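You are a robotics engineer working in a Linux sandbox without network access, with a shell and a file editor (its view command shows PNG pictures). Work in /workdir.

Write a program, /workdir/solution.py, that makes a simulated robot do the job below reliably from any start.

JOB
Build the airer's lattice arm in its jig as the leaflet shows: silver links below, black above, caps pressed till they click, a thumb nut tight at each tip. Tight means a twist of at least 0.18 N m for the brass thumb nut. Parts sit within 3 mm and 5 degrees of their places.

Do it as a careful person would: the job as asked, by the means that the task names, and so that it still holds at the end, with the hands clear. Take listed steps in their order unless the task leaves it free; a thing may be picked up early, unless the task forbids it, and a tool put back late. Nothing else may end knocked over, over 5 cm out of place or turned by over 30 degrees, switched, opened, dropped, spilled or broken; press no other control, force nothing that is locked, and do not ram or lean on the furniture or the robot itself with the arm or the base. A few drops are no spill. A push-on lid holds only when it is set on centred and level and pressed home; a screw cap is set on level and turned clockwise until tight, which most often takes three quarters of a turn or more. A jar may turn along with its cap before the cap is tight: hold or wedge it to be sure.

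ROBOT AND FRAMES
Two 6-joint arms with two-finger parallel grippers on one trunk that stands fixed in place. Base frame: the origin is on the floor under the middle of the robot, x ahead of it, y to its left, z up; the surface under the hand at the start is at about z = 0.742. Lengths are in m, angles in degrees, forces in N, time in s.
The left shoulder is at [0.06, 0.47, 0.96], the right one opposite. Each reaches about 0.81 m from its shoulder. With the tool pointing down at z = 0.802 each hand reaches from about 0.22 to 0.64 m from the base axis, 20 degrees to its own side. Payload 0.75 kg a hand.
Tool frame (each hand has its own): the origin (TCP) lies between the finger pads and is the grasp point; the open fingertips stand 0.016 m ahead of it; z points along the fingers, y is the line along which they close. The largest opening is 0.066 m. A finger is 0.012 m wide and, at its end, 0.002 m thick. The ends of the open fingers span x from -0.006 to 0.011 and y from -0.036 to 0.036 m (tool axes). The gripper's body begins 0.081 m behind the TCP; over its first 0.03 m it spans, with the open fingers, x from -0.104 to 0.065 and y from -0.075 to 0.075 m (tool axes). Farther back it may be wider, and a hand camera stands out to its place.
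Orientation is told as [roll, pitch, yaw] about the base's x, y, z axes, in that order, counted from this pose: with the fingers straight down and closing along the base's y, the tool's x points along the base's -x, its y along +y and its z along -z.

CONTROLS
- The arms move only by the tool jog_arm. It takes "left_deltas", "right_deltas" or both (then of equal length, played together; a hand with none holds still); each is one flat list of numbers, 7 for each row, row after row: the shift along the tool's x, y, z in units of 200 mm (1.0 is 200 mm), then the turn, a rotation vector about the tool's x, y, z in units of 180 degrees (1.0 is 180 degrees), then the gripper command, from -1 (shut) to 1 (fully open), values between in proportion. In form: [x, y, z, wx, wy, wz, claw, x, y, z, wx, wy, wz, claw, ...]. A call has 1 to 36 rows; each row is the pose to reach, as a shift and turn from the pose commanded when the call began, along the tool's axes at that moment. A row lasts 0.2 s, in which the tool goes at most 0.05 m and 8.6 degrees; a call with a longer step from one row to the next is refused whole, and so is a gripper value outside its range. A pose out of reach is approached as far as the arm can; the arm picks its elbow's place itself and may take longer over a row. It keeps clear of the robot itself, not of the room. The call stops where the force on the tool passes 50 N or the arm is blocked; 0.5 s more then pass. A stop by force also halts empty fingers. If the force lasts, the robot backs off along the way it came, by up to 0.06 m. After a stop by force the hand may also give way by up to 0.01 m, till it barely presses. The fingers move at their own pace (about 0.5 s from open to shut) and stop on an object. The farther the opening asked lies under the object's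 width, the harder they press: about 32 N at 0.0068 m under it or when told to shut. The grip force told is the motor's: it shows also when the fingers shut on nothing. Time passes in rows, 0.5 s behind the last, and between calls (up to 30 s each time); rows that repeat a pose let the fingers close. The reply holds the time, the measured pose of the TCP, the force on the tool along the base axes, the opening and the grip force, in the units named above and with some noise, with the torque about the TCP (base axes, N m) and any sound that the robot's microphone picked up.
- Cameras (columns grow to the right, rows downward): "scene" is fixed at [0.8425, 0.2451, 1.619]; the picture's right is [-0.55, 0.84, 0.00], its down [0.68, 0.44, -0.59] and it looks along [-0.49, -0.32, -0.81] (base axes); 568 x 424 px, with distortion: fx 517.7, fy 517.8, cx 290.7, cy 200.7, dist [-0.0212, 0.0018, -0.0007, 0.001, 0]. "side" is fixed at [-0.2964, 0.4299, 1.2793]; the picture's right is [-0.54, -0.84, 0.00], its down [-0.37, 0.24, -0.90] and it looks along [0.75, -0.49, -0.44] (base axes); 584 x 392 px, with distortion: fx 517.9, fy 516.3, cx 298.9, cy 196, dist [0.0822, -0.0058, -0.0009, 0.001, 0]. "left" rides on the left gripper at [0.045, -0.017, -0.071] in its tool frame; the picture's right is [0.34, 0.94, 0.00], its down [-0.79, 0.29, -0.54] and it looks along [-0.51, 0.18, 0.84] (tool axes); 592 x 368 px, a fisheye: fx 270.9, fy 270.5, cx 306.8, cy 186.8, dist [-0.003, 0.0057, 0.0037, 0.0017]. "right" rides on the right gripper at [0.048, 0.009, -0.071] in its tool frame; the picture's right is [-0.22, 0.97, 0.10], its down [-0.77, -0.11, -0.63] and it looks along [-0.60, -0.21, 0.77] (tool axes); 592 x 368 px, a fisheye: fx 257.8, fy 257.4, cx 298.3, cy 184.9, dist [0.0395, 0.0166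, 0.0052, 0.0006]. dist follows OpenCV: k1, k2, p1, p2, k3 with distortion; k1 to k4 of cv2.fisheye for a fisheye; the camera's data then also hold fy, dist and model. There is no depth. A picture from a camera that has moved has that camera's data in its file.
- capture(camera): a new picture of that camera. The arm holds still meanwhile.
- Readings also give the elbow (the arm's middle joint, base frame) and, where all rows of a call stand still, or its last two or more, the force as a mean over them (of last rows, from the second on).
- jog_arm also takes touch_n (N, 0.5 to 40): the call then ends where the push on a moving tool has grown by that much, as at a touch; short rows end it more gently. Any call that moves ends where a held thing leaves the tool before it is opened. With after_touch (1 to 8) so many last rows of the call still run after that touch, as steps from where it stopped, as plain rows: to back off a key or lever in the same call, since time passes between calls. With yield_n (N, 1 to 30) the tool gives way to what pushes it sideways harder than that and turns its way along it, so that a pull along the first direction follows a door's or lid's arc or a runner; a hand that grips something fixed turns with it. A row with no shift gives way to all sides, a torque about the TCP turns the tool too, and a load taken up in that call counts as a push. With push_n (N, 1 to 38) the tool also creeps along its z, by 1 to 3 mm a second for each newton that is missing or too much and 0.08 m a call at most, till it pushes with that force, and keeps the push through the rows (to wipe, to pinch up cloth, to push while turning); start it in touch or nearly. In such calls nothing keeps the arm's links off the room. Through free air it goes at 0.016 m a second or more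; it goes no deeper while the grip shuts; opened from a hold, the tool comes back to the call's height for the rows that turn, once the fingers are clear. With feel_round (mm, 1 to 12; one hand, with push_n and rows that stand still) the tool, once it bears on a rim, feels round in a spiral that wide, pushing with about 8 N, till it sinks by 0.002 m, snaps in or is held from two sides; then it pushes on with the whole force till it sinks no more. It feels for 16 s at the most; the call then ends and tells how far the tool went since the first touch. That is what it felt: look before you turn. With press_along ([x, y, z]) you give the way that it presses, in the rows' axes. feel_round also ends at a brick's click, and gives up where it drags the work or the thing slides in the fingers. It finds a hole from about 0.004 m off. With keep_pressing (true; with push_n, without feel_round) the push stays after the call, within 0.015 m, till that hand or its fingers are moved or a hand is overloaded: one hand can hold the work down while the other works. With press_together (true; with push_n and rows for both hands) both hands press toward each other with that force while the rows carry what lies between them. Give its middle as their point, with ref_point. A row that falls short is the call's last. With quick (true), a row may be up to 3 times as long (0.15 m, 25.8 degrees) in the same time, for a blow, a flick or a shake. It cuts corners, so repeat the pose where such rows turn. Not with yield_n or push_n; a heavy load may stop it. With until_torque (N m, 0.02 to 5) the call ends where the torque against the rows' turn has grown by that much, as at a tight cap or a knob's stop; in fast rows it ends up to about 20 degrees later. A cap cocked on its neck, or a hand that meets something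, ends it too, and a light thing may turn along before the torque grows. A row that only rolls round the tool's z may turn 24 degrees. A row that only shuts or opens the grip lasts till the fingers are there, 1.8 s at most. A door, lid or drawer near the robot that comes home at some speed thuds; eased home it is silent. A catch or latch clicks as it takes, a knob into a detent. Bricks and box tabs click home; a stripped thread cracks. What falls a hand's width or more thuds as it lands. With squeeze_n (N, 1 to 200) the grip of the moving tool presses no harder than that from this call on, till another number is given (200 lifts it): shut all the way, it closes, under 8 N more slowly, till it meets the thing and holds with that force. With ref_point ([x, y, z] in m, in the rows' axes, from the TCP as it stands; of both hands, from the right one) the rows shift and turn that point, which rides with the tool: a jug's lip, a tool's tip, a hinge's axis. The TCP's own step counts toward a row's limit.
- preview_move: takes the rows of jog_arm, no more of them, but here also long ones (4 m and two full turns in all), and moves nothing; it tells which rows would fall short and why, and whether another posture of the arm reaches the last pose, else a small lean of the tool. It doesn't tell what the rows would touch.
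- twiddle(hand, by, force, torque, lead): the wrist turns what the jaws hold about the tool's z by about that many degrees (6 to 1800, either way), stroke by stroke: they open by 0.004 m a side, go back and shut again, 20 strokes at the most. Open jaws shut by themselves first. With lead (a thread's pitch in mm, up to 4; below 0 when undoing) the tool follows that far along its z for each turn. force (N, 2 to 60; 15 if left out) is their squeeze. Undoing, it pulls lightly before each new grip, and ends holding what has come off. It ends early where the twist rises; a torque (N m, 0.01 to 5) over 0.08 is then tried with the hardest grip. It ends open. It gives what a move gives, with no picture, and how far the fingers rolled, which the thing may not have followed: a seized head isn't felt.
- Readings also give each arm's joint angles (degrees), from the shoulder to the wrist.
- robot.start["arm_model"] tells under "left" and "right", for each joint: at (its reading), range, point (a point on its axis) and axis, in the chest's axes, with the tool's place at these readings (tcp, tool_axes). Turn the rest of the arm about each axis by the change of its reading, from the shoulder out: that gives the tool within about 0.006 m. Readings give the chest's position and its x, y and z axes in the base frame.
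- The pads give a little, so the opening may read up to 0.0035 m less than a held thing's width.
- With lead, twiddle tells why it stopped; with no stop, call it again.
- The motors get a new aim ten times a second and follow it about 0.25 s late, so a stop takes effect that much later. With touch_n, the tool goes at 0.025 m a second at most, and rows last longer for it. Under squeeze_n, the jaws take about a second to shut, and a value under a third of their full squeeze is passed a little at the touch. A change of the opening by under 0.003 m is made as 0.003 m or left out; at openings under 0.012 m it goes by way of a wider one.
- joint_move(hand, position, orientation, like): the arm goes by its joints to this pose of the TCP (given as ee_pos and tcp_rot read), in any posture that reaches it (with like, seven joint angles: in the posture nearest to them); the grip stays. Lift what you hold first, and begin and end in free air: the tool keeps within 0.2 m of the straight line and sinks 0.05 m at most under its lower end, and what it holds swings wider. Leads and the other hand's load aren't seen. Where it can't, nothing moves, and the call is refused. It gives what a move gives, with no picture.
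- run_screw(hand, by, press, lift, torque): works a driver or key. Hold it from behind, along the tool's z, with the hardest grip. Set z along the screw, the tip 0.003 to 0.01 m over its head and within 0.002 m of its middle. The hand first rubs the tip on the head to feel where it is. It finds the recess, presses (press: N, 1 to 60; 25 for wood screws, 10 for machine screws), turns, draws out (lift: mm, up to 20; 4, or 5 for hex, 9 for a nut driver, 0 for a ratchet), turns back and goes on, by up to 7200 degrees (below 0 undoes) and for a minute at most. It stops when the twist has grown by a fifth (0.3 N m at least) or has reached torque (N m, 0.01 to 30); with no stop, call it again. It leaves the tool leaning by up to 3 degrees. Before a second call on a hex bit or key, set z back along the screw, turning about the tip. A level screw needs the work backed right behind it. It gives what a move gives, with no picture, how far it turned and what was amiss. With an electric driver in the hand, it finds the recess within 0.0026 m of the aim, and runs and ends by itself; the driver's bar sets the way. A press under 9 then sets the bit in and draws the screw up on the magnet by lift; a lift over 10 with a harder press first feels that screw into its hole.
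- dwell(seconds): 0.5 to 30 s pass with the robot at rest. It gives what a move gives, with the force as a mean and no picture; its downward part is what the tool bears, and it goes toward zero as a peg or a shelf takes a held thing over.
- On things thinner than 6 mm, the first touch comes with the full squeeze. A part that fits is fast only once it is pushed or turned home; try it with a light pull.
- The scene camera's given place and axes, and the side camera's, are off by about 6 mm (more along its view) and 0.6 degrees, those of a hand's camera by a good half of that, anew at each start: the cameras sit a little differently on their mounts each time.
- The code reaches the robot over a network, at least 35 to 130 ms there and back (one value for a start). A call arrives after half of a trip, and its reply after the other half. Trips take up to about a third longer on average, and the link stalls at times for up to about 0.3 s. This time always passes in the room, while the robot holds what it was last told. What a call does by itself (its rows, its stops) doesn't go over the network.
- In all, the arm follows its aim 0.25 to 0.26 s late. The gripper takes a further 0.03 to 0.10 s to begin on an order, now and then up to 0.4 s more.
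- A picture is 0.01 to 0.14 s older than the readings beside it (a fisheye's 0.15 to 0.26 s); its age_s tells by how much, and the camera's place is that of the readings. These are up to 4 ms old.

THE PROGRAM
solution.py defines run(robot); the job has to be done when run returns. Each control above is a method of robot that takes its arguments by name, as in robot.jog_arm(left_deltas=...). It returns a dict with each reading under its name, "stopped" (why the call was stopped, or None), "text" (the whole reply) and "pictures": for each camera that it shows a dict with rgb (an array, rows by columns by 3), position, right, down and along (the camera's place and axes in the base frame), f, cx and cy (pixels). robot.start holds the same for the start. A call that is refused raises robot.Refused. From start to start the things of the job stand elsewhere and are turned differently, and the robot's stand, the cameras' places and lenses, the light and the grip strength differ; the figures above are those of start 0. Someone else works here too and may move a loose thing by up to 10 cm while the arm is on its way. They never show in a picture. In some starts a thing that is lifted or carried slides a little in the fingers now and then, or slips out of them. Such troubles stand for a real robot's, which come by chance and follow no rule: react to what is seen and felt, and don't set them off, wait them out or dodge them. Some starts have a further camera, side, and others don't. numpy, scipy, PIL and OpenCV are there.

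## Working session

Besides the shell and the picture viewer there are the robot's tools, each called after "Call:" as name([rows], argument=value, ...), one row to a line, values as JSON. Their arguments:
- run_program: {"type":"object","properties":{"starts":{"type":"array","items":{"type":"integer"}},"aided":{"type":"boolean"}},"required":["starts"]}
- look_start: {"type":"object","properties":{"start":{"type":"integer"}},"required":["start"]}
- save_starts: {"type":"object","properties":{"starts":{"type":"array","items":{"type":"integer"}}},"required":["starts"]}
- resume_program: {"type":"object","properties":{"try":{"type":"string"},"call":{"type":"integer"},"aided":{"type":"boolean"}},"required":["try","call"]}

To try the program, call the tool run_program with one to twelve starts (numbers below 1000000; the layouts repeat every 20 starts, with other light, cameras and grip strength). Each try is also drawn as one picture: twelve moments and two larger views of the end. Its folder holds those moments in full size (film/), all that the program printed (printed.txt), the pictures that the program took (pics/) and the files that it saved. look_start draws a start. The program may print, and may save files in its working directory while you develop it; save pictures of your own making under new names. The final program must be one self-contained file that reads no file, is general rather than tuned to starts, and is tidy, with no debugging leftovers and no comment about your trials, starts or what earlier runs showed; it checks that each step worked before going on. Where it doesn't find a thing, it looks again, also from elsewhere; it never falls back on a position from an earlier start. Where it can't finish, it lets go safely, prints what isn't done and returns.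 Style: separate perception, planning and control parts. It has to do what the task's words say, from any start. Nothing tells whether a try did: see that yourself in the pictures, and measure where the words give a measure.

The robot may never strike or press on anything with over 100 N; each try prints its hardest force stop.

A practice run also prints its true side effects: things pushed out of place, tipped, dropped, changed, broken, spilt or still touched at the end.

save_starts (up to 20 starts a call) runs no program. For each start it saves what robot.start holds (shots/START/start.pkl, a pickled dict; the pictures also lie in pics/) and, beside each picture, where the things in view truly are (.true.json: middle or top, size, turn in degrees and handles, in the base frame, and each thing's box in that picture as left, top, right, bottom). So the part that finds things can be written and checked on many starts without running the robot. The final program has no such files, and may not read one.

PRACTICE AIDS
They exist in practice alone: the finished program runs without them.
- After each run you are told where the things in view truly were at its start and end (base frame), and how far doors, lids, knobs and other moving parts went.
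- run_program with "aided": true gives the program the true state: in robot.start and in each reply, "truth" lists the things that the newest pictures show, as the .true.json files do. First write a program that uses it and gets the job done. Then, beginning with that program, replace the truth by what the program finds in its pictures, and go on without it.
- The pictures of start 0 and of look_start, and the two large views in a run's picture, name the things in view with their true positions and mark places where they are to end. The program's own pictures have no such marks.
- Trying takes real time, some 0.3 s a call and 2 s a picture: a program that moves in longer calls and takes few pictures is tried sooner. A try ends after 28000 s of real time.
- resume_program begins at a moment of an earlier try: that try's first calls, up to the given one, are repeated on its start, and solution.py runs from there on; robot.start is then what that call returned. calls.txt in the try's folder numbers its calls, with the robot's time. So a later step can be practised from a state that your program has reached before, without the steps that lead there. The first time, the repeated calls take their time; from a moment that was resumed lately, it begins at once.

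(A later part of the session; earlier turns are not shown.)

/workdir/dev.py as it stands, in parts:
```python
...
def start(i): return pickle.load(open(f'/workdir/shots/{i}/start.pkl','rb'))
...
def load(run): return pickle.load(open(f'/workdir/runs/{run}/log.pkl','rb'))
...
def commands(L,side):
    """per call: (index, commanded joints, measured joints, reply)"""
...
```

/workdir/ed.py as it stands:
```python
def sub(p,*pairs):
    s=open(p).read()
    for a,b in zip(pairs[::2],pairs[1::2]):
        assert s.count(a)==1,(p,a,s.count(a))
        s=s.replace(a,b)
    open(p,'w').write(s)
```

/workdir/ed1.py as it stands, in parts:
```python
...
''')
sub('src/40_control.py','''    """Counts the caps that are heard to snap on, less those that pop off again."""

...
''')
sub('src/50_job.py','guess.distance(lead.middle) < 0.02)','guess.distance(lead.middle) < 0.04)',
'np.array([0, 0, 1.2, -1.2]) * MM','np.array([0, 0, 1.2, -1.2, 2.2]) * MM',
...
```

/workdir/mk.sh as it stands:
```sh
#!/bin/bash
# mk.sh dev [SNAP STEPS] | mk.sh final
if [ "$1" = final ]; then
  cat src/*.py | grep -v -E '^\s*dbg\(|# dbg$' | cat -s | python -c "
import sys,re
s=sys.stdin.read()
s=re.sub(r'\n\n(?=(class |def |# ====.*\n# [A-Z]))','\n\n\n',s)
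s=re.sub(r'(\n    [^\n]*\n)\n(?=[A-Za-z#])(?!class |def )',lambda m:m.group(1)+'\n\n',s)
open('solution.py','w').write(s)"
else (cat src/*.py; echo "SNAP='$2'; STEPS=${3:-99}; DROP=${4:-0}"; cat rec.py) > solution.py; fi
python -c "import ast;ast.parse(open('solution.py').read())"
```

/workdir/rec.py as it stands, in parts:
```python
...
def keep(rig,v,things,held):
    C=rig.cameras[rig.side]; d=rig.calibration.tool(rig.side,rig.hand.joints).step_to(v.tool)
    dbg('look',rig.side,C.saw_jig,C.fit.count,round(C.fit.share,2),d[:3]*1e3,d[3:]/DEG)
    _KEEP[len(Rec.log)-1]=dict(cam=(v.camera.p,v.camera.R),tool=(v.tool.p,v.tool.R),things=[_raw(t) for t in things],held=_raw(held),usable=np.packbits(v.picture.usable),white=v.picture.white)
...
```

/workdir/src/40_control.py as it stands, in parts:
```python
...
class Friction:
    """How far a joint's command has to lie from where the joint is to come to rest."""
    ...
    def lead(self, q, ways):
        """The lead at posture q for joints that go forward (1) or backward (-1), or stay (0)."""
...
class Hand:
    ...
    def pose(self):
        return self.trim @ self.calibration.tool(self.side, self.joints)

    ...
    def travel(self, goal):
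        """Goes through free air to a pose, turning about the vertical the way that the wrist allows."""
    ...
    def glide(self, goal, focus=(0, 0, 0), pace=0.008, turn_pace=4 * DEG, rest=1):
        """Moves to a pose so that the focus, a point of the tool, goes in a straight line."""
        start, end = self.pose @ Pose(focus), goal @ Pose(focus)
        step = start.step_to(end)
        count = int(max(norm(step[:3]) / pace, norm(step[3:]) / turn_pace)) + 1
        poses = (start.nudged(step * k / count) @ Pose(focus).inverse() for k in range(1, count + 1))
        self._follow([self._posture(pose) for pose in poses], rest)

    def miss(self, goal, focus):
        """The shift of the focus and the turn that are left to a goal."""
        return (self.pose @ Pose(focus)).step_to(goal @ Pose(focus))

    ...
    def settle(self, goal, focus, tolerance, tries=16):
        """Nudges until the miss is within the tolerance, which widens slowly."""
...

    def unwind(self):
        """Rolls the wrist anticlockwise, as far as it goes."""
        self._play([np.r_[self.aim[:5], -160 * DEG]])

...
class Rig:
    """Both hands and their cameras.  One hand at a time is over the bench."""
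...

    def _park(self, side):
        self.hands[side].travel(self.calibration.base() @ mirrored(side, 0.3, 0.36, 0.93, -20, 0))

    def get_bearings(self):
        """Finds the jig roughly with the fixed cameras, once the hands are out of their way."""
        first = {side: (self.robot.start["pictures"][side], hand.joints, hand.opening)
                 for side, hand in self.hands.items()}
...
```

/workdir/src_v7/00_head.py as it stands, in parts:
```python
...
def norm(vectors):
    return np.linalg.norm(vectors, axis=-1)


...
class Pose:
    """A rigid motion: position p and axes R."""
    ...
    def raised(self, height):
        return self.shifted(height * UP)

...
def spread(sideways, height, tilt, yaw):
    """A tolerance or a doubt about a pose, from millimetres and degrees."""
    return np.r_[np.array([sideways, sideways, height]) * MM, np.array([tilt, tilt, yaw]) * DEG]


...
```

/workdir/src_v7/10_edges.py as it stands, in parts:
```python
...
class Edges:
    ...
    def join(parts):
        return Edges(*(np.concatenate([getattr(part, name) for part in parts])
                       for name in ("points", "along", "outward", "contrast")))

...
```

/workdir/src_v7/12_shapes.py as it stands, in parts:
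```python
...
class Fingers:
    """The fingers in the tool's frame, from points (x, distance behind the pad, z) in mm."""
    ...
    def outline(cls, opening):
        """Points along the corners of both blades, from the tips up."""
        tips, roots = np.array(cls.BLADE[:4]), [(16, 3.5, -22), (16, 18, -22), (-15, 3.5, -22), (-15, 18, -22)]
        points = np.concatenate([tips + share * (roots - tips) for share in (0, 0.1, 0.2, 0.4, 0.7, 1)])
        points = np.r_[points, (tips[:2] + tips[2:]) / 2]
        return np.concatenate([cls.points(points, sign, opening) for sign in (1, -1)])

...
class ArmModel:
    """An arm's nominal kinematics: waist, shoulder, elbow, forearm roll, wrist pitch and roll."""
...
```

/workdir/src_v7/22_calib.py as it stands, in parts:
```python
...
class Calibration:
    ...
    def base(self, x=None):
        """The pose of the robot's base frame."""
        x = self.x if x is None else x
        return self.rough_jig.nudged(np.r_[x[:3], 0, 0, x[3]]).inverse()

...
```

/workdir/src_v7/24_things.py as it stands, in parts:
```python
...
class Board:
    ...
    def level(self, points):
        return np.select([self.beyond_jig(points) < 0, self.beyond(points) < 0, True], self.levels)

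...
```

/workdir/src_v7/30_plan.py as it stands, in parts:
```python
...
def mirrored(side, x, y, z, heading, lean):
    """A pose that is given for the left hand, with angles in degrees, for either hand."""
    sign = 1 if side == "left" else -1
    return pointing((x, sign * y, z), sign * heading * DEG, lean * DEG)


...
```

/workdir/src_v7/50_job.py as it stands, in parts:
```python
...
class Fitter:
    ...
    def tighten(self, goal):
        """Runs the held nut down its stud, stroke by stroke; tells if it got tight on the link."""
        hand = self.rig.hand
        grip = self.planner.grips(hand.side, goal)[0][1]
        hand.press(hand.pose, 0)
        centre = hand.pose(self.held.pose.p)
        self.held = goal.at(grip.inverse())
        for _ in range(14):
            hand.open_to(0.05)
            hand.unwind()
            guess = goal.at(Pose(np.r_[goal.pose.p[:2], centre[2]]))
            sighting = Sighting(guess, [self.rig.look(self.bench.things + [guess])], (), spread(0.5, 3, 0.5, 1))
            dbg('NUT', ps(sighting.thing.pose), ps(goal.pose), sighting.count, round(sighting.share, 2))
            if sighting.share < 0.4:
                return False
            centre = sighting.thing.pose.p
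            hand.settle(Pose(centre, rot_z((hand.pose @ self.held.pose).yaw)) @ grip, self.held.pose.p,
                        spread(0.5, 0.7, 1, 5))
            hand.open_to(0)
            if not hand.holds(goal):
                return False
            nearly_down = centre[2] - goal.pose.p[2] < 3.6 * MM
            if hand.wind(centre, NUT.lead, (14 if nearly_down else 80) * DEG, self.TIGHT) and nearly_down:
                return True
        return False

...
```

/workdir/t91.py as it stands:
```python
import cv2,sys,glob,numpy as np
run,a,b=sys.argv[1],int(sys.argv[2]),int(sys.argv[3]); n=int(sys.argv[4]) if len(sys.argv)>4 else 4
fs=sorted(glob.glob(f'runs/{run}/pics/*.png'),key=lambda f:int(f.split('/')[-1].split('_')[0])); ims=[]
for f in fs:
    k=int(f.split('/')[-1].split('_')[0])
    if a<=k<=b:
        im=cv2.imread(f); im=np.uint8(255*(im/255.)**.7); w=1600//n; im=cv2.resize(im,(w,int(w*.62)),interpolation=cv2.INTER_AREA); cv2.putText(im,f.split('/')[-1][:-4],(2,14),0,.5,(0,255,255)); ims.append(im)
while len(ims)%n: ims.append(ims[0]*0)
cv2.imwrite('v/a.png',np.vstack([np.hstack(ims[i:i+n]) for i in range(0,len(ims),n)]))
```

Call:
resume_program(try="035_start55", call=32)

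```text
start 55: the program ran to its end; ended at 89 s after 0 calls; force stops 0; side effects: none; picture: runs/037_start55/film.png
truly, at the start (base frame, m): long silver link middle [0.49, 0.295, 0.764], turned 83.0 degrees; long silver link middle [0.451, 0.284, 0.764], turned 82.0 degrees; short silver link middle [0.4, 0.296, 0.765], turned 77.0 degrees; short silver link middle [0.334, 0.3, 0.765], turned 72.0 degrees; long black link middle [0.484, -0.307, 0.758], turned -81.0 degrees; long black link middle [0.438, -0.308, 0.758], turned 92.0 degrees; short black link middle [0.39, -0.313, 0.758], turned -75.0 degrees; short black link middle [0.343, -0.313, 0.758], turned -59.0 degrees; red pivot cap middle [0.287, 0.126, 0.738], turned -127.0 degrees; red pivot cap middle [0.292, 0.011, 0.738], turned 139.0 degrees; red pivot cap middle [0.323, -0.062, 0.75], turned 117.0 degrees; red pivot cap middle [0.255, -0.156, 0.739], turned -120.0 degrees; red pivot cap middle [0.341, 0.101, 0.75], turned -136.0 degrees; red pivot cap middle [0.358, -0.001, 0.75], turned -61.0 degrees; brass thumb nut middle [0.333, 0.214, 0.749], turned 70.0 degrees; red pivot cap middle [0.359, -0.06, 0.75], turned 84.0 degrees
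truly, at the end (base frame, m): long silver link middle [0.49, 0.295, 0.764], turned 83.0 degrees; long silver link middle [0.451, 0.284, 0.764], turned 82.0 degrees; short silver link middle [0.4, 0.296, 0.765], turned 77.0 degrees; short silver link middle [0.334, 0.3, 0.765], turned 72.0 degrees; long black link middle [0.484, -0.307, 0.758], turned -81.0 degrees; long black link middle [0.438, -0.308, 0.758], turned 92.0 degrees; short black link middle [0.39, -0.313, 0.758], turned -75.0 degrees; short black link middle [0.343, -0.313, 0.758], turned -59.0 degrees; red pivot cap middle [0.287, 0.126, 0.738], turned -127.0 degrees; red pivot cap middle [0.292, 0.011, 0.738], turned 139.0 degrees; red pivot cap middle [0.323, -0.062, 0.75], turned 117.0 degrees; red pivot cap middle [0.255, -0.156, 0.739], turned -120.0 degrees; red pivot cap middle [0.341, 0.101, 0.75], turned -136.0 degrees; red pivot cap middle [0.358, -0.001, 0.75], turned -61.0 degrees; brass thumb nut middle [0.333, 0.214, 0.749], turned 70.0 degrees; red pivot cap middle [0.359, -0.06, 0.75], turned 84.0 degrees
time_s: 88.5
right_ee_pos: [0.263, -0.1553, 0.8169]
right_tcp_rot: [1.0, 3.0, 55.6]
right_force: [-3.5, -5.7, 2.1]
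right_mean force: [-3.17, -5.3, 1.67]
right_moment: [-0.21, 0.1, 0.06]
right_gripper_width: 0.066
right_finger_force: 0.0
right_joint angles: [56.6, 21.1, 0.0, 111.4, 1.4, 50.6, 0.0]
right_elbow: [0.1499, -0.3339, 1.219]
right joints allow a turn about the tool's z of: [170.0, -170.0]
```

Call:
resume_program(try="035_start55", call=34)

```text
start 55: the program ran to its end; ended at 97 s after 0 calls; force stops 0; side effects: none; picture: runs/038_start55/film.png
truly, at the start (base frame, m): long silver link middle [0.49, 0.295, 0.764], turned 83.0 degrees; long silver link middle [0.451, 0.284, 0.764], turned 82.0 degrees; short silver link middle [0.4, 0.296, 0.765], turned 77.0 degrees; short silver link middle [0.334, 0.3, 0.765], turned 72.0 degrees; long black link middle [0.484, -0.307, 0.758], turned -81.0 degrees; long black link middle [0.438, -0.308, 0.758], turned 92.0 degrees; short black link middle [0.39, -0.313, 0.758], turned -75.0 degrees; short black link middle [0.343, -0.313, 0.758], turned -59.0 degrees; red pivot cap middle [0.287, 0.126, 0.738], turned -127.0 degrees; red pivot cap middle [0.292, 0.011, 0.738], turned 139.0 degrees; red pivot cap middle [0.323, -0.062, 0.75], turned 117.0 degrees; red pivot cap middle [0.255, -0.156, 0.739], turned -120.0 degrees; red pivot cap middle [0.341, 0.101, 0.75], turned -136.0 degrees; red pivot cap middle [0.358, -0.001, 0.75], turned -61.0 degrees; brass thumb nut middle [0.333, 0.214, 0.749], turned 70.0 degrees; red pivot cap middle [0.359, -0.06, 0.75], turned 84.0 degrees
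truly, at the end (base frame, m): long silver link middle [0.49, 0.295, 0.764], turned 83.0 degrees; long silver link middle [0.451, 0.284, 0.764], turned 82.0 degrees; short silver link middle [0.4, 0.296, 0.765], turned 77.0 degrees; short silver link middle [0.334, 0.3, 0.765], turned 72.0 degrees; long black link middle [0.484, -0.307, 0.758], turned -81.0 degrees; long black link middle [0.438, -0.308, 0.758], turned 92.0 degrees; short black link middle [0.39, -0.313, 0.758], turned -75.0 degrees; short black link middle [0.343, -0.313, 0.758], turned -59.0 degrees; red pivot cap middle [0.287, 0.126, 0.738], turned -127.0 degrees; red pivot cap middle [0.292, 0.011, 0.738], turned 139.0 degrees; red pivot cap middle [0.323, -0.062, 0.75], turned 117.0 degrees; red pivot cap middle [0.255, -0.156, 0.739], turned -120.0 degrees; red pivot cap middle [0.341, 0.101, 0.75], turned -136.0 degrees; red pivot cap middle [0.358, -0.001, 0.75], turned -61.0 degrees; brass thumb nut middle [0.333, 0.214, 0.749], turned 70.0 degrees; red pivot cap middle [0.359, -0.06, 0.75], turned 84.0 degrees
time_s: 96.8
right_ee_pos: [0.2703, -0.1633, 0.819]
right_tcp_rot: [2.4, -22.0, 175.3]
right_force: [-5.4, -5.7, 1.2]
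right_mean force: [-4.97, -5.41, 0.73]
right_moment: [0.12, -0.14, -0.08]
right_gripper_width: 0.066
right_finger_force: 0.0
right_joint angles: [47.2, 27.7, 0.0, 102.7, 17.1, 66.5, -137.7]
right_elbow: [0.1899, -0.3289, 1.198]
right joints allow a turn about the tool's z of: [310.0, -30.0]
```

Call:
resume_program(try="035_start55", call=36)

```text
start 55: the program ran to its end; ended at 105 s after 0 calls; force stops 0; side effects: none; picture: runs/039_start55/film.png
truly, at the start (base frame, m): long silver link middle [0.49, 0.295, 0.764], turned 83.0 degrees; long silver link middle [0.451, 0.284, 0.764], turned 82.0 degrees; short silver link middle [0.4, 0.296, 0.765], turned 77.0 degrees; short silver link middle [0.334, 0.3, 0.765], turned 72.0 degrees; long black link middle [0.484, -0.307, 0.758], turned -81.0 degrees; long black link middle [0.438, -0.308, 0.758], turned 92.0 degrees; short black link middle [0.39, -0.313, 0.758], turned -75.0 degrees; short black link middle [0.343, -0.313, 0.758], turned -59.0 degrees; red pivot cap middle [0.287, 0.126, 0.738], turned -127.0 degrees; red pivot cap middle [0.292, 0.011, 0.738], turned 139.0 degrees; red pivot cap middle [0.323, -0.062, 0.75], turned 117.0 degrees; red pivot cap middle [0.255, -0.156, 0.739], turned -120.0 degrees; red pivot cap middle [0.341, 0.101, 0.75], turned -136.0 degrees; red pivot cap middle [0.358, -0.001, 0.75], turned -61.0 degrees; brass thumb nut middle [0.333, 0.214, 0.749], turned 70.0 degrees; red pivot cap middle [0.359, -0.06, 0.75], turned 84.0 degrees
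truly, at the end (base frame, m): long silver link middle [0.49, 0.295, 0.764], turned 83.0 degrees; long silver link middle [0.451, 0.284, 0.764], turned 82.0 degrees; short silver link middle [0.4, 0.296, 0.765], turned 77.0 degrees; short silver link middle [0.334, 0.3, 0.765], turned 72.0 degrees; long black link middle [0.484, -0.307, 0.758], turned -81.0 degrees; long black link middle [0.438, -0.308, 0.758], turned 92.0 degrees; short black link middle [0.39, -0.313, 0.758], turned -75.0 degrees; short black link middle [0.343, -0.313, 0.758], turned -59.0 degrees; red pivot cap middle [0.287, 0.126, 0.738], turned -127.0 degrees; red pivot cap middle [0.292, 0.011, 0.738], turned 139.0 degrees; red pivot cap middle [0.323, -0.062, 0.75], turned 117.0 degrees; red pivot cap middle [0.255, -0.156, 0.739], turned -120.0 degrees; red pivot cap middle [0.341, 0.101, 0.75], turned -136.0 degrees; red pivot cap middle [0.358, -0.001, 0.75], turned -61.0 degrees; brass thumb nut middle [0.333, 0.214, 0.749], turned 70.0 degrees; red pivot cap middle [0.359, -0.06, 0.75], turned 84.0 degrees
time_s: 105.0
right_ee_pos: [0.2924, -0.3632, 0.9299]
right_tcp_rot: [0.5, 1.8, 16.2]
right_force: [-1.0, 0.3, -4.5]
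right_moment: [0.07, -0.2, 0.03]
right_gripper_width: 0.066
right_finger_force: 0.0
right_joint angles: [24.1, -12.3, 0.0, 129.3, 0.8, 64.7, 7.6]
right_elbow: [0.055, -0.472, 1.2659]
right joints allow a turn about the tool's z of: [160.0, -180.0]
```

```bash
cd /workdir && cat > solution.py <<'E'
def run(robot):
    print("\n".join(l for l in robot.start["text"].splitlines() if not l.startswith(("left_","chest","right_force","right_m","right_g","right_f","right_elb"))))
E
python - <<'E'
from dev import *
L=load('036_start55'); last=None
for i,(n,k,r) in enumerate(L):
    if n=='jog_arm' and 'left_deltas' in k:
        p=np.array(r['right_ee_pos'])
        if last is None or norm(p-last)>.0005: print(i,r['right_ee_pos'],r['right_tcp_rot'],r['right_joint angles'])
        last=p
E
sed -n 96,103p runs/035_start55/calls.txt
```

```text
2 [0.2623, -0.1247, 1.0722] [-0.6, 0.4, 0.0] [59.6, 8.6, 0.0, 76.8, 0.1, 95.4, 59.6]
7 [0.3, -0.3583, 0.9323] [0.2, -0.6, 19.7] [24.9, -12.3, 0.0, 128.8, 0.1, 63.0, 5.1]
43 [0.2915, -0.3641, 0.9276] [0.4, 2.3, 16.4] [24.0, -12.0, 0.0, 129.5, 0.8, 64.7, 7.2]
51 [0.2927, -0.362, 0.9286] [0.5, 1.9, 16.5] [24.3, -11.9, 0.0, 129.2, 0.8, 64.6, 7.4]
133 [0.294, -0.3625, 0.9288] [0.5, 2.1, 16.5] [24.1, -11.5, 0.0, 128.9, 0.9, 64.8, 7.2]
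226 [0.2945, -0.3615, 0.9302] [0.6, 1.6, 16.4] [24.2, -11.9, 0.0, 128.8, 0.9, 64.6, 7.3]
305 [0.2951, -0.3628, 0.9303] [0.5, 1.7, 16.7] [24.0, -11.9, 0.0, 128.8, 0.8, 64.7, 6.9]
389 [0.2944, -0.3623, 0.93] [0.6, 1.9, 16.4] [24.0, -11.8, 0.0, 128.8, 0.9, 64.7, 7.2]
510 [0.2952, -0.3633, 0.9305] [0.4, 1.8, 16.4] [23.9, -11.8, 0.0, 128.7, 0.7, 65.0, 7.2]
695 [0.2952, -0.3626, 0.932] [0.6, 1.6, 16.6] [24.0, -12.1, 0.0, 128.6, 0.9, 65.0, 6.9]
878 [0.2956, -0.3635, 0.9313] [0.5, 1.7, 16.2] [23.7, -11.9, 0.0, 128.7, 0.8, 64.9, 7.2]
96 204.3 s capture
97 209.3 s jog_arm
98 213.8 s jog_arm
99 214.1 s capture
100 218.5 s jog_arm
101 223.2 s jog_arm
102 223.6 s capture
103 225.3 s jog_arm
```

Call:
resume_program(try="035_start55", call=38)

```text
start 55: the program ran to its end; ended at 112 s after 0 calls; force stops 0; side effects: none; picture: runs/040_start55/film.png
truly, at the start (base frame, m): long silver link middle [0.49, 0.295, 0.764], turned 83.0 degrees; long silver link middle [0.451, 0.284, 0.764], turned 82.0 degrees; short silver link middle [0.4, 0.296, 0.765], turned 77.0 degrees; short silver link middle [0.334, 0.3, 0.765], turned 72.0 degrees; long black link middle [0.484, -0.307, 0.758], turned -81.0 degrees; long black link middle [0.438, -0.308, 0.758], turned 92.0 degrees; short black link middle [0.39, -0.313, 0.758], turned -75.0 degrees; short black link middle [0.343, -0.313, 0.758], turned -59.0 degrees; red pivot cap middle [0.287, 0.126, 0.738], turned -127.0 degrees; red pivot cap middle [0.292, 0.011, 0.738], turned 139.0 degrees; red pivot cap middle [0.323, -0.062, 0.75], turned 117.0 degrees; red pivot cap middle [0.255, -0.156, 0.739], turned -120.0 degrees; red pivot cap middle [0.341, 0.101, 0.75], turned -136.0 degrees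; red pivot cap middle [0.358, -0.001, 0.75], turned -61.0 degrees; brass thumb nut middle [0.333, 0.214, 0.749], turned 70.0 degrees; red pivot cap middle [0.359, -0.06, 0.75], turned 84.0 degrees
truly, at the end (base frame, m): long silver link middle [0.49, 0.295, 0.764], turned 83.0 degrees; long silver link middle [0.451, 0.284, 0.764], turned 82.0 degrees; short silver link middle [0.4, 0.296, 0.765], turned 77.0 degrees; short silver link middle [0.334, 0.3, 0.765], turned 72.0 degrees; long black link middle [0.484, -0.307, 0.758], turned -81.0 degrees; long black link middle [0.438, -0.308, 0.758], turned 92.0 degrees; short black link middle [0.39, -0.313, 0.758], turned -75.0 degrees; short black link middle [0.343, -0.313, 0.758], turned -59.0 degrees; red pivot cap middle [0.287, 0.126, 0.738], turned -127.0 degrees; red pivot cap middle [0.292, 0.011, 0.738], turned 139.0 degrees; red pivot cap middle [0.323, -0.062, 0.75], turned 117.0 degrees; red pivot cap middle [0.255, -0.156, 0.739], turned -120.0 degrees; red pivot cap middle [0.341, 0.101, 0.75], turned -136.0 degrees; red pivot cap middle [0.358, -0.001, 0.75], turned -61.0 degrees; brass thumb nut middle [0.333, 0.214, 0.749], turned 70.0 degrees; red pivot cap middle [0.359, -0.06, 0.75], turned 84.0 degrees
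time_s: 111.7
right_ee_pos: [0.2924, -0.3634, 0.9301]
right_tcp_rot: [0.5, 1.8, 16.1]
right_joint angles: [24.1, -12.3, 0.0, 129.3, 0.8, 64.7, 7.6]
left joints allow a turn about the tool's z of: [120.0, -220.0]
```

Call:
resume_program(try="035_start55", call=101)

```text
start 55: the program ran to its end; ended at 224 s after 0 calls; force stops 0; side effects: none; picture: runs/041_start55/film.png
truly, at the start (base frame, m): long silver link middle [0.49, 0.295, 0.764], turned 83.0 degrees; long silver link middle [0.451, 0.284, 0.764], turned 82.0 degrees; short silver link middle [0.4, 0.296, 0.765], turned 77.0 degrees; short silver link middle [0.334, 0.3, 0.765], turned 72.0 degrees; long black link middle [0.484, -0.307, 0.758], turned -81.0 degrees; long black link middle [0.438, -0.308, 0.758], turned 92.0 degrees; short black link middle [0.39, -0.313, 0.758], turned -75.0 degrees; short black link middle [0.343, -0.313, 0.758], turned -59.0 degrees; red pivot cap middle [0.287, 0.126, 0.738], turned -127.0 degrees; red pivot cap middle [0.292, 0.011, 0.738], turned 139.0 degrees; red pivot cap middle [0.323, -0.062, 0.75], turned 117.0 degrees; red pivot cap middle [0.255, -0.156, 0.739], turned -120.0 degrees; red pivot cap middle [0.341, 0.101, 0.75], turned -136.0 degrees; red pivot cap middle [0.358, -0.001, 0.75], turned -61.0 degrees; brass thumb nut middle [0.333, 0.214, 0.749], turned 70.0 degrees; red pivot cap middle [0.359, -0.06, 0.75], turned 84.0 degrees
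truly, at the end (base frame, m): long silver link middle [0.489, 0.295, 0.764], turned 83.0 degrees; long silver link middle [0.462, -0.074, 0.772], turned 129.0 degrees; short silver link middle [0.4, 0.296, 0.765], turned 77.0 degrees; short silver link middle [0.334, 0.3, 0.765], turned 72.0 degrees; long black link middle [0.484, -0.307, 0.758], turned -81.0 degrees; long black link middle [0.438, -0.308, 0.758], turned 92.0 degrees; short black link middle [0.39, -0.313, 0.758], turned -75.0 degrees; short black link middle [0.343, -0.313, 0.758], turned -59.0 degrees; red pivot cap middle [0.287, 0.126, 0.738], turned -127.0 degrees; red pivot cap middle [0.292, 0.011, 0.738], turned 139.0 degrees; red pivot cap middle [0.323, -0.062, 0.75], turned 117.0 degrees; red pivot cap middle [0.255, -0.156, 0.739], turned -120.0 degrees; red pivot cap middle [0.341, 0.101, 0.75], turned -136.0 degrees; red pivot cap middle [0.358, -0.001, 0.75], turned -61.0 degrees; brass thumb nut middle [0.333, 0.214, 0.749], turned 70.0 degrees; red pivot cap middle [0.359, -0.06, 0.75], turned 84.0 degrees
time_s: 223.6
right_ee_pos: [0.292, -0.3644, 0.9317]
right_tcp_rot: [0.5, 1.8, 16.3]
right_joint angles: [23.9, -12.6, 0.0, 129.2, 0.8, 65.1, 7.2]
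left joints allow a turn about the tool's z of: [90.0, -250.0]
```

```bash
cd /workdir && cat > t93.py <<'E'
from dev import *
import re
for f in sorted(glob.glob('runs/0[2-3]*/dev.txt')):
    run=f.split('/')[1]; st=[l for l in open(f) if 'TEXT' in l and not l.strip().endswith('None')]
    if not st or not os.path.exists(f'runs/{run}/log.pkl'): continue
    L=load(run)
    for i,(n,k,r) in enumerate(L):
        if n=='jog_arm' and r['stopped']:
            side='left' if 'left_deltas' in k else 'right'; o='left' if side=='right' else 'right'
            A=ArmModel(o,L[0][2]) if 'arm_model' in L[0][2] else None
            if not A: continue
            # residual of the idle arm: command minus reading for long moves, before and after the stop
            A,C=commands(L,o); res=[]; prev=None
            for j,c,q,rr in C:
                if prev is not None:
                    d=(q-prev)/DEG
                    if 0.3<d[1]<3 and 0.15<abs(d[0])<3 : res.append((j,(c-q-Friction(A).lead(q,np.sign(d)))[:2]/DEG))
                prev=q
            b=[x for j,x in res if j<i]; a=[x for j,x in res if j>i]
            print(run,i,side,r['stopped'][:40],'| idle',o,'before',len(b),np.median(b,0) if b else '','after',len(a),np.median(a,0) if a else '')
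E
timeout 550 python t93.py
```

```text
020_start11 102 left stopped in row 10 (left hand): the held  | idle right before 1 [-0.4  -0.26] after 5 [-0.13 -0.82]
020_start11 678 left stopped in row 1 (left hand): the force  | idle right before 5 [-0.4  -0.82] after 1 [0.09 0.19]
020_start11 921 left stopped in row 1 (left hand): the force  | idle right before 5 [-0.4  -0.82] after 1 [0.09 0.19]
020_start14 597 right stopped in row 1 (right hand): the force | idle left before 2 [ 0.09 -0.05] after 9 [-0.07 -0.12]
020_start15 809 right stopped in row 1 (right hand): the force | idle left before 1 [-0.04 -0.14] after 2 [ 0.15 -0.64]
023_start12 303 right stopped in row 1 (right hand): the held  | idle left before 3 [-0.04 -0.28] after 13 [-0.03 -0.07]
023_start12 867 left stopped in row 8 (left hand): the held t | idle right before 4 [ 0.05 -0.1 ] after 0 
023_start12 906 left stopped in row 1 (left hand): the force  | idle right before 4 [ 0.05 -0.1 ] after 0 
023_start12 1145 left stopped in row 2 (left hand): the force  | idle right before 4 [ 0.05 -0.1 ] after 0 
023_start12 1181 left stopped in row 7 (left hand): the force  | idle right before 4 [ 0.05 -0.1 ] after 0 
023_start12 1198 left stopped in row 6 (left hand): the force  | idle right before 4 [ 0.05 -0.1 ] after 0 
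023_start12 1226 left stopped in row 8 (left hand): the force  | idle right before 4 [ 0.05 -0.1 ] after 0 
023_start12 1329 left stopped in row 1 (left hand): the force  | idle right before 4 [ 0.05 -0.1 ] after 0 
023_start14 95 left stopped in row 5 (left hand): the held t | idle right before 1 [-0.3  -2.31] after 10 [ 0.05 -0.89]
023_start40 449 left stopped in row 1 (left hand): the force  | idle right before 3 [-0.34 -0.28] after 0 
024_start40 305 right stopped in row 1 (right hand): the force | idle left before 0  after 0 
027_start40 1045 right stopped in row 15 (right hand): the held | idle left before 0  after 0 
029_start40 374 right stopped in row 6 (right hand): the held  | idle left before 8 [-0.09  0.06] after 0 
030_start1 98 left stopped in row 7 (left hand): the held t | idle right before 1 [-0.33 -0.19] after 0 
030_start1 1165 left stopped in row 6 (left hand): the held t | idle right before 1 [-0.33 -0.19] after 0 
030_start8 381 right stopped in row 7 (right hand): the held  | idle left before 2 [-0.15 -0.22] after 0 
032_start3 184 left stopped in row 7 (left hand): the held t | idle right before 1 [-0.24 -0.3 ] after 2 [-0.04 -1.48]
033_start11 59 left stopped in row 13 (left hand): the held  | idle right before 1 [-0.31 -0.2 ] after 2 [ 0.17 -0.9 ]
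```

```bash
cd /workdir && cat > solution.py <<'E'
def run(robot):
    print(robot.start["text"])
E
```

```text
(no output)
```

Call:
resume_program(try="035_start55", call=52)

```text
start 55: the program ran to its end; ended at 135 s after 0 calls; force stops 0; side effects: lattice pinned0 is still touched; picture: runs/042_start55/film.png
truly, at the start (base frame, m): long silver link middle [0.49, 0.295, 0.764], turned 83.0 degrees; long silver link middle [0.451, 0.284, 0.764], turned 82.0 degrees; short silver link middle [0.4, 0.296, 0.765], turned 77.0 degrees; short silver link middle [0.334, 0.3, 0.765], turned 72.0 degrees; long black link middle [0.484, -0.307, 0.758], turned -81.0 degrees; long black link middle [0.438, -0.308, 0.758], turned 92.0 degrees; short black link middle [0.39, -0.313, 0.758], turned -75.0 degrees; short black link middle [0.343, -0.313, 0.758], turned -59.0 degrees; red pivot cap middle [0.287, 0.126, 0.738], turned -127.0 degrees; red pivot cap middle [0.292, 0.011, 0.738], turned 139.0 degrees; red pivot cap middle [0.323, -0.062, 0.75], turned 117.0 degrees; red pivot cap middle [0.255, -0.156, 0.739], turned -120.0 degrees; red pivot cap middle [0.341, 0.101, 0.75], turned -136.0 degrees; red pivot cap middle [0.358, -0.001, 0.75], turned -61.0 degrees; brass thumb nut middle [0.333, 0.214, 0.749], turned 70.0 degrees; red pivot cap middle [0.359, -0.06, 0.75], turned 84.0 degrees
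truly, at the end (base frame, m): long silver link middle [0.489, 0.295, 0.812], turned 84.0 degrees; long silver link middle [0.451, 0.284, 0.764], turned 82.0 degrees; short silver link middle [0.4, 0.296, 0.765], turned 77.0 degrees; short silver link middle [0.334, 0.3, 0.765], turned 72.0 degrees; long black link middle [0.484, -0.307, 0.758], turned -81.0 degrees; long black link middle [0.438, -0.308, 0.758], turned 92.0 degrees; short black link middle [0.39, -0.313, 0.758], turned -75.0 degrees; short black link middle [0.343, -0.313, 0.758], turned -59.0 degrees; red pivot cap middle [0.287, 0.126, 0.738], turned -127.0 degrees; red pivot cap middle [0.292, 0.011, 0.738], turned 139.0 degrees; red pivot cap middle [0.323, -0.062, 0.75], turned 117.0 degrees; red pivot cap middle [0.255, -0.156, 0.739], turned -120.0 degrees; red pivot cap middle [0.341, 0.101, 0.75], turned -136.0 degrees; red pivot cap middle [0.358, -0.001, 0.75], turned -61.0 degrees; brass thumb nut middle [0.333, 0.214, 0.749], turned 70.0 degrees; red pivot cap middle [0.359, -0.06, 0.75], turned 84.0 degrees
time_s: 134.5
left_ee_pos: [0.4941, 0.3432, 0.8167]
left_tcp_rot: [-1.4, -19.8, -97.9]
left_force: [4.5, -0.6, -2.3]
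left_moment: [-0.03, 0.15, -0.03]
left_gripper_width: 0.016
left_finger_force: 32.8
left_joint angles: [7.7, 32.2, 0.0, 94.0, 23.6, 57.7, -103.9]
left_elbow: [0.268, 0.4419, 1.1819]
right_ee_pos: [0.2925, -0.3632, 0.9301]
right_tcp_rot: [0.5, 1.7, 16.1]
right_force: [-0.9, 0.2, -4.4]
right_moment: [0.07, -0.19, 0.03]
right_gripper_width: 0.066
right_finger_force: 0.0
right_joint angles: [24.1, -12.3, 0.0, 129.3, 0.8, 64.7, 7.6]
right_elbow: [0.055, -0.472, 1.2659]
left joints allow a turn about the tool's z of: [70.0, -280.0]
chest position: [0.0002, -0.0, 0.96]
chest axes: [[1.0, 0.0, 0.0], [0.0, 1.0, 0.0], [0.0, 0.0, 1.0]]
```

```bash
cd /workdir && for r in runs/036_start* runs/023_start* runs/030_start*; do [ -f $r/dev.txt ] && python - $r <<'E'
import sys,re
r=sys.argv[1]; seq=[]; out=[]
for l in open(r+'/dev.txt'):
    m=re.match(r'\[(\d+)\]\s+wind (\S+) (\S+) (\S+) \[(.*)\] (\S+)',l)
    if m: seq.append((int(m[2]),float(m[3])))
    elif 'TEXT' not in l:
        if seq and max(t for a,t in seq)>.15: out.append(' '.join('%d:%.2f'%s for s in seq if s[1]>.1))
        seq=[]
print(r[5:],' | '.join(out)[:330])
E
done; sed -n 1559,1602p runs/035_start55/calls.txt | awk '{printf "%s(%.1f) ",$1,$2-p; p=$2}'
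```

```text
036_start48 98:0.21 103:0.27 108:0.32 113:0.39 | 98:0.13 112:0.34
036_start50 294:0.16 299:0.15 304:0.20 309:0.29 | 14:0.45 | 28:0.16 33:0.26 38:0.27 43:0.30 48:0.23 53:0.21 58:0.14 72:0.37
036_start54 154:0.15 159:0.24 164:0.25 169:0.25 174:0.37 | 196:0.11 210:0.27 215:0.36
036_start55 210:0.18 215:0.23 220:0.38 | 252:0.45
023_start11 84:0.29 89:0.30 94:0.37 | 70:0.19 75:0.31 80:0.22 85:0.30 90:0.43
023_start12 252:0.13 266:0.39
023_start13 168:0.11 182:0.28 187:0.36 | 182:0.20 187:0.31 192:0.40
023_start14 168:0.20 173:0.30 178:0.35 | 168:0.11 182:0.29 187:0.45
023_start15 210:0.21 215:0.25 220:0.35 | 224:0.15 229:0.25 234:0.33
023_start17 266:0.13 280:0.35 | 14:0.18 19:0.26 38:0.25 43:0.31 48:0.35
023_start18 266:0.14 280:0.25 285:0.27 290:0.24 295:0.29 300:0.36 | 266:0.12 280:0.33
023_start19 196:0.13 210:0.37 | 210:0.26 215:0.33
023_start40 
023_start41 
023_start42 266:0.11 308:0.22 | 14:0.36 | 14:0.20 19:0.35
023_start43 154:0.16 159:0.20 164:0.26 169:0.33 | 182:0.30 187:0.32 192:0.36
030_start1 
030_start2 
030_start3 
030_start4 
030_start5 
030_start6 
030_start7 
030_start8 
1559(2188.0) 1560(0.9) 1561(0.8) 1562(0.8) 1563(0.8) 1564(0.8) 1565(0.8) 1566(0.8) 1567(0.8) 1568(0.8) 1569(0.9) 1570(0.7) 1571(0.9) 1572(0.8) 1573(0.8) 1574(0.8) 1575(0.8) 1576(1.4) 1577(1.2) 1578(1.2) 1579(1.2) 1580(1.2) 1581(1.2) 1582(1.2) 1583(1.2) 1584(1.3) 1585(1.2) 1586(1.2) 1587(1.3) 1588(1.2) 1589(1.2) 1590(1.2) 1591(1.2) 1592(1.2) 1593(1.2) 1594(1.2) 1595(1.2) 1596(1.2) 1597(1.2) 1598(1.2) 1599(1.4) 1600(3.4) 1601(0.4) 1602(0.8) 
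```

```bash
cd /workdir && python t91.py 035_start55 1696 1830 5
```

```text
(no output)
```

View /workdir/v/a.png

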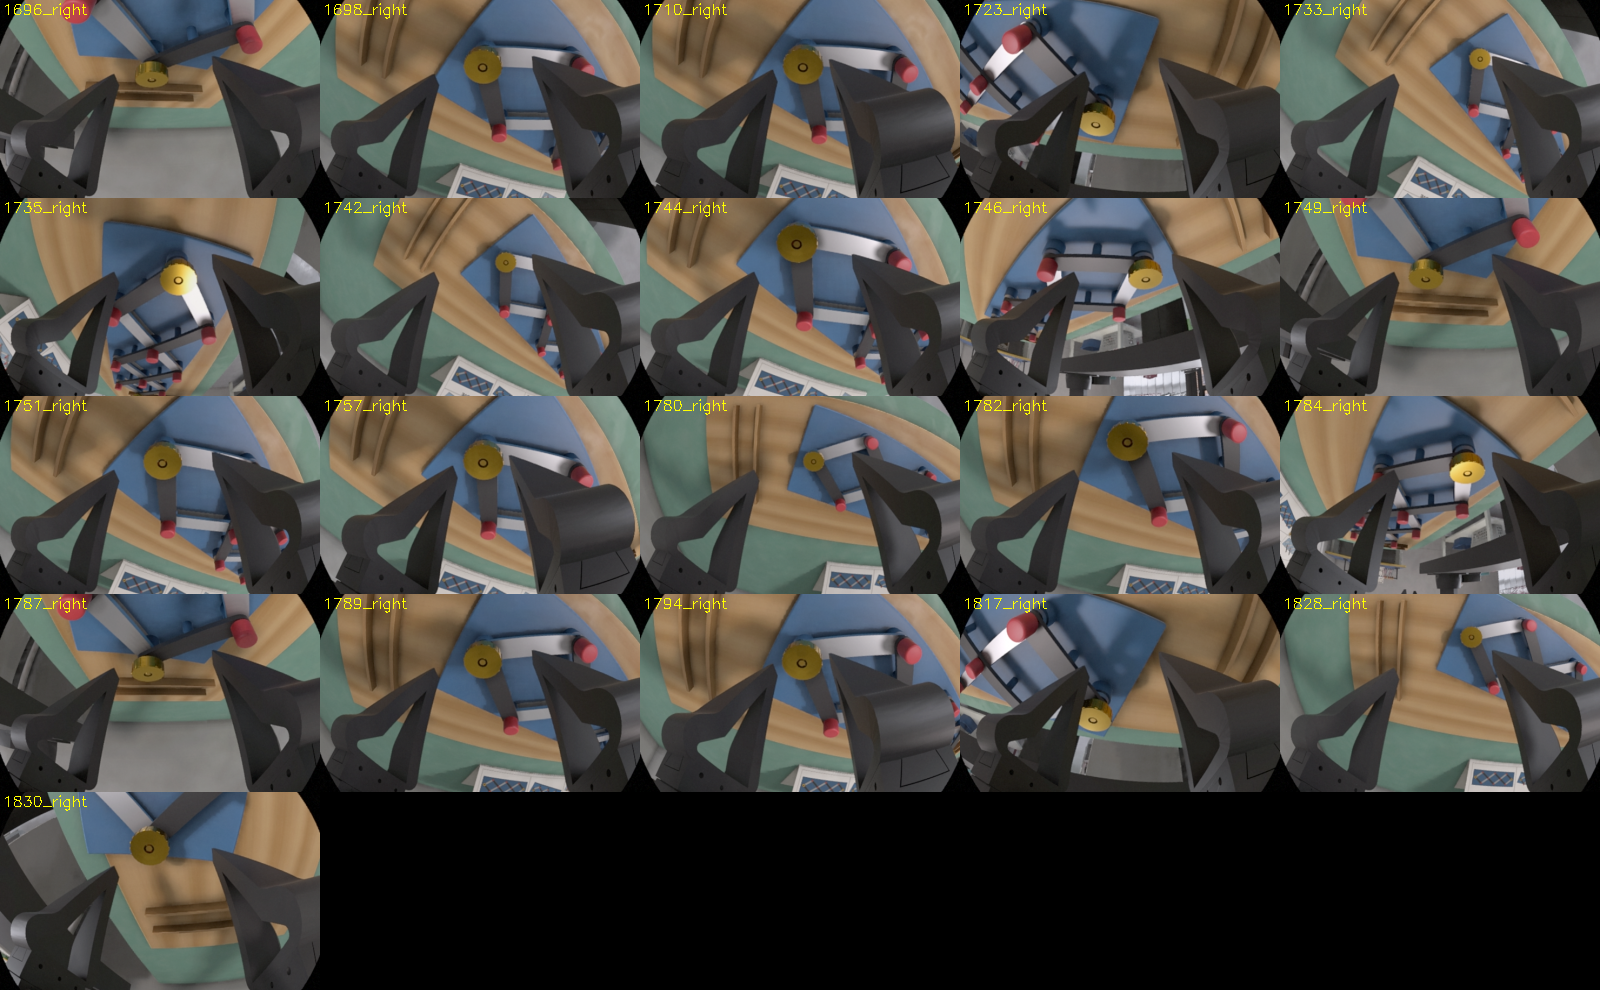

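```bash
cd /workdir && cat > t94.py <<'E'
from dev import *
import re
for run in sys.argv[1:]:
    run=run.split('/')[-1]
    K=pickle.load(open(f'runs/{run}/keep.pkl','rb')); out=[]
    for l in open(f'runs/{run}/dev.txt'):
        m=re.match(r'\[(\d+)\] NUT \((\S+) (\S+) (\S+) .*?\) \((\S+) (\S+) (\S+)',l)
        if m:
            T=Pose(*K[int(m[1])]['tool']); out.append(T(Fingers.END*UP)[2]*1e3-28*np.sin(T.tilt)-float(m[7]))
    print(run,np.round(out,1))
E
python t94.py runs/036_start* runs/023_start1*
```

```text
036_start48 [ 8.5 10.5  7.3  7.5  8.2  6.6  7.2  3.8  9.8  8.8 10.7  8.5  7.3  5.7  5.5  5.4]
036_start50 [ 9.  11.   9.   8.   7.5  6.7  7.3  4.   6.8  9.5  9.5  8.9  5.9  6.3  3.5  4.2]
036_start54 [ 8.2  9.7  9.2  8.3  6.7  6.4  6.2  5.  10.2 11.2 11.4  7.2 10.6  7.1  6.6  5.7]
036_start55 [10.2  9.6 10.  11.2  7.5  6.6  6.5  4.8  9.6 10.6  9.6 10.1 10.2  8.5  8.4  5.5]
023_start11 [ 9.1  8.5 10.2  6.2  8.8  5.9  4.8  6.2  8.5  7.2  6.7  4.8  4.   6. ]
023_start12 [10.1 10.4 10.3  9.3  8.6  6.1  6. ]
023_start13 [ 5.1 10.6  9.1  8.2  6.7  6.   4.9  9.4 10.   8.5  8.3  6.9  6.4  4.6]
023_start14 [ 8.3  9.4  9.3  8.5  7.1  5.8  5.4  5.5  6.6  8.2 10.3  6.6  6.2  4.5  3.6  6.2]
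023_start15 [ 8.6 11.7  9.6  7.9  9.1  7.9  7.4  5.1  7.6 12.   7.5 10.1  7.6  7.   6.1  5.6]
023_start17 [ 9.5 10.2  8.5  9.1  9.9 10.   6.5  5.9  9.6  9.   9.1  9.   8.2  6.7  6.   5.4  4.6]
023_start18 [ 5.5 10.2 12.5 10.5 10.3  7.1  8.2  7.7 10.1 10.3  9.9  9.   6.8  6.7  7.5  4.4]
023_start19 [7.  9.  9.4 8.1 7.1 5.5 5.3 6.  9.3 7.8 8.  6.7 6.3 5.3]
```

```bash
cd /workdir && python - <<'E'
from ed import sub
sub('src/40_control.py','''    def _park(self, side):
        self.hands[side].travel(self.calibration.base() @ mirrored(side, 0.3, 0.36, 0.93, -20, 0))
''','''    def _park(self, side):
        """Takes a hand out of the way.  While it waits there, any stop of the other hand resets its aim too."""
        hand = self.hands[side]
        hand.travel(self.calibration.base() @ mirrored(side, 0.3, 0.36, 0.93, -20, 0))
        hand.aim_known = False
''','''    def unwind(self):
        """Rolls the wrist anticlockwise, as far as it goes."""
''','''    def unwind(self, level):
        """Rolls the wrist anticlockwise as far as it goes, with the fingertips clear of a level."""
        room = self.pose(Fingers.outline(self.opening))[:, 2].min() - level
        if room < 3 * MM:
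            self.settle(self.pose.raised(6 * MM - room), Fingers.PAD, spread(2, 1.5, 1.5, 5))
''')
sub('src/50_job.py','hand.unwind()','hand.unwind(goal.bottom)')
E
./mk.sh dev && cat >> solution.py <<'E'
def _run(robot):
    rig=Rig(robot); rig.get_bearings(); R=rig.hands['right']; Lh=rig.hands['left']
    A=mirrored('right',-.05,.1,.1,0,0)
    def probe(name):
        R.friction.learnt*=0; R.travel(A); R.friction.learnt*=0; R.glide(A.raised(-.02)); print(name,np.round(R.miss(A.raised(-.02),(0,0,0))[:3]*1e3,1)); rig._park('right')
    probe('plain'); R.aim_known=True; probe('plain, no resync')
    for fix in (False,True):
        for k in range(6):
            r=robot.jog_arm(left_deltas=[0,0,.1*(-1)**k,0,0,0,1,0,.2*(-1)**k,.1*(-1)**k,0,0,0,1,0,0,0,0,0,0,1],touch_n=.5)
            if r['stopped']: break
        print(r['stopped']); R.aim_known=not fix; probe('after stop, resync %s'%fix)
E
```

```text
(no output)
```

Call:
resume_program(try="035_start55", call=0)

```text
refused: call: 1 to 1924 in that try
```

Call:
run_program(starts=[55])

```text
start 55: the program ran to its end; ended at 51 s after 22 calls; force stops 0; side effects: none; picture: runs/043_start55/film.png
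truly, at the start (base frame, m): long silver link middle [0.49, 0.295, 0.764], turned 83.0 degrees; long silver link middle [0.451, 0.284, 0.764], turned 82.0 degrees; short silver link middle [0.4, 0.296, 0.765], turned 77.0 degrees; short silver link middle [0.334, 0.3, 0.765], turned 72.0 degrees; long black link middle [0.484, -0.307, 0.758], turned -81.0 degrees; long black link middle [0.438, -0.308, 0.758], turned 92.0 degrees; short black link middle [0.39, -0.313, 0.758], turned -75.0 degrees; short black link middle [0.343, -0.313, 0.758], turned -59.0 degrees; red pivot cap middle [0.287, 0.126, 0.738], turned -127.0 degrees; red pivot cap middle [0.292, 0.011, 0.738], turned 139.0 degrees; red pivot cap middle [0.323, -0.062, 0.75], turned 117.0 degrees; red pivot cap middle [0.255, -0.156, 0.739], turned -120.0 degrees; red pivot cap middle [0.341, 0.101, 0.75], turned -136.0 degrees; red pivot cap middle [0.358, -0.001, 0.75], turned -61.0 degrees; brass thumb nut middle [0.333, 0.214, 0.749], turned 70.0 degrees; red pivot cap middle [0.359, -0.06, 0.75], turned 84.0 degrees
truly, at the end (base frame, m): long silver link middle [0.49, 0.295, 0.764], turned 83.0 degrees; long silver link middle [0.451, 0.284, 0.764], turned 82.0 degrees; short silver link middle [0.4, 0.296, 0.765], turned 77.0 degrees; short silver link middle [0.334, 0.3, 0.765], turned 72.0 degrees; long black link middle [0.484, -0.307, 0.758], turned -81.0 degrees; long black link middle [0.438, -0.308, 0.758], turned 92.0 degrees; short black link middle [0.39, -0.313, 0.758], turned -75.0 degrees; short black link middle [0.343, -0.313, 0.758], turned -59.0 degrees; red pivot cap middle [0.287, 0.126, 0.738], turned -127.0 degrees; red pivot cap middle [0.292, 0.011, 0.738],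 turned 139.0 degrees; red pivot cap middle [0.323, -0.062, 0.75], turned 117.0 degrees; red pivot cap middle [0.255, -0.156, 0.739], turned -120.0 degrees; red pivot cap middle [0.341, 0.101, 0.75], turned -136.0 degrees; red pivot cap middle [0.358, -0.001, 0.75], turned -61.0 degrees; brass thumb nut middle [0.333, 0.214, 0.749], turned 70.0 degrees; red pivot cap middle [0.359, -0.06, 0.75], turned 84.0 degrees
plain [-0.5 -0.2  0.1]
plain, no resync [0. 0. 0.]
stopped in row 1 (left hand): the force on the tool changed by as much as was asked; the commanded pose now lies on the row's line, as far along as the tool got
after stop, resync False [-2.9 -0.2  3.6]
stopped in row 1 (left hand): the force on the tool changed by as much as was asked; the commanded pose now lies on the row's line, as far along as the tool got
after stop, resync True [-0.2  0.   0.2]
```

```bash
cd /workdir && ./mk.sh final && cp solution.py final_v8.py && cp -r src src_v8 && cat > t95.py <<'E'
import cv2,sys,glob,numpy as np
ims=[]
for r in sys.argv[1:]:
    im=cv2.imread(sorted(glob.glob(r+'/film/*.png'))[-1]); b,g,rr=[im[...,k].astype(float)+5 for k in range(3)]
    m=cv2.blur(np.float32((np.log(rr*b/g/g)>.7)&(rr>50)),(41,41))*cv2.blur(np.float32(np.log(b/rr)>.3),(41,41)); m=cv2.blur(m,(61,61))
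    y,x=np.unravel_index(m.argmax(),m.shape)
    im=cv2.warpAffine(im,np.array([[1.9,0,200-1.9*x],[0,1.9,190-1.9*y]]),(400,380),flags=cv2.INTER_CUBIC); im=np.uint8(255*(im/255.)**.65)
    cv2.putText(im,r.split('/')[-1],(2,14),0,.5,(0,255,255)); ims.append(im)
while len(ims)%4: ims.append(ims[0]*0)
cv2.imwrite('v/a.png',np.vstack([np.hstack(ims[i:i+4]) for i in range(0,len(ims),4)]))
E
python t95.py runs/035_start*; python - <<'E'
import json,glob
d=json.load(open(glob.glob('/workdir/shots/10/pics/*scene.true.json')[0])); print(d.keys()); print([t['name'] for t in d['things']]); print({k:v for k,v in d.items() if k!='things'}); print(d['things'][0])
E
```

```text
dict_keys(['time_s', 'things'])
['long silver link', 'long silver link', 'short silver link', 'short silver link', 'long black link', 'long black link', 'short black link', 'short black link', 'red pivot cap', 'red pivot cap', 'red pivot cap', 'red pivot cap', 'red pivot cap', 'red pivot cap', 'brass thumb nut', 'red pivot cap']
{'time_s': 0.0}
{'name': 'long silver link', 'centre': [0.463, 0.318, 0.78], 'size': [0.159, 0.015, 0.023], 'yaw': -90.0, 'tilt': 0, 'foot_top_z': [0.769, 0.792], 'box': [62, 277, 148, 320]}
```

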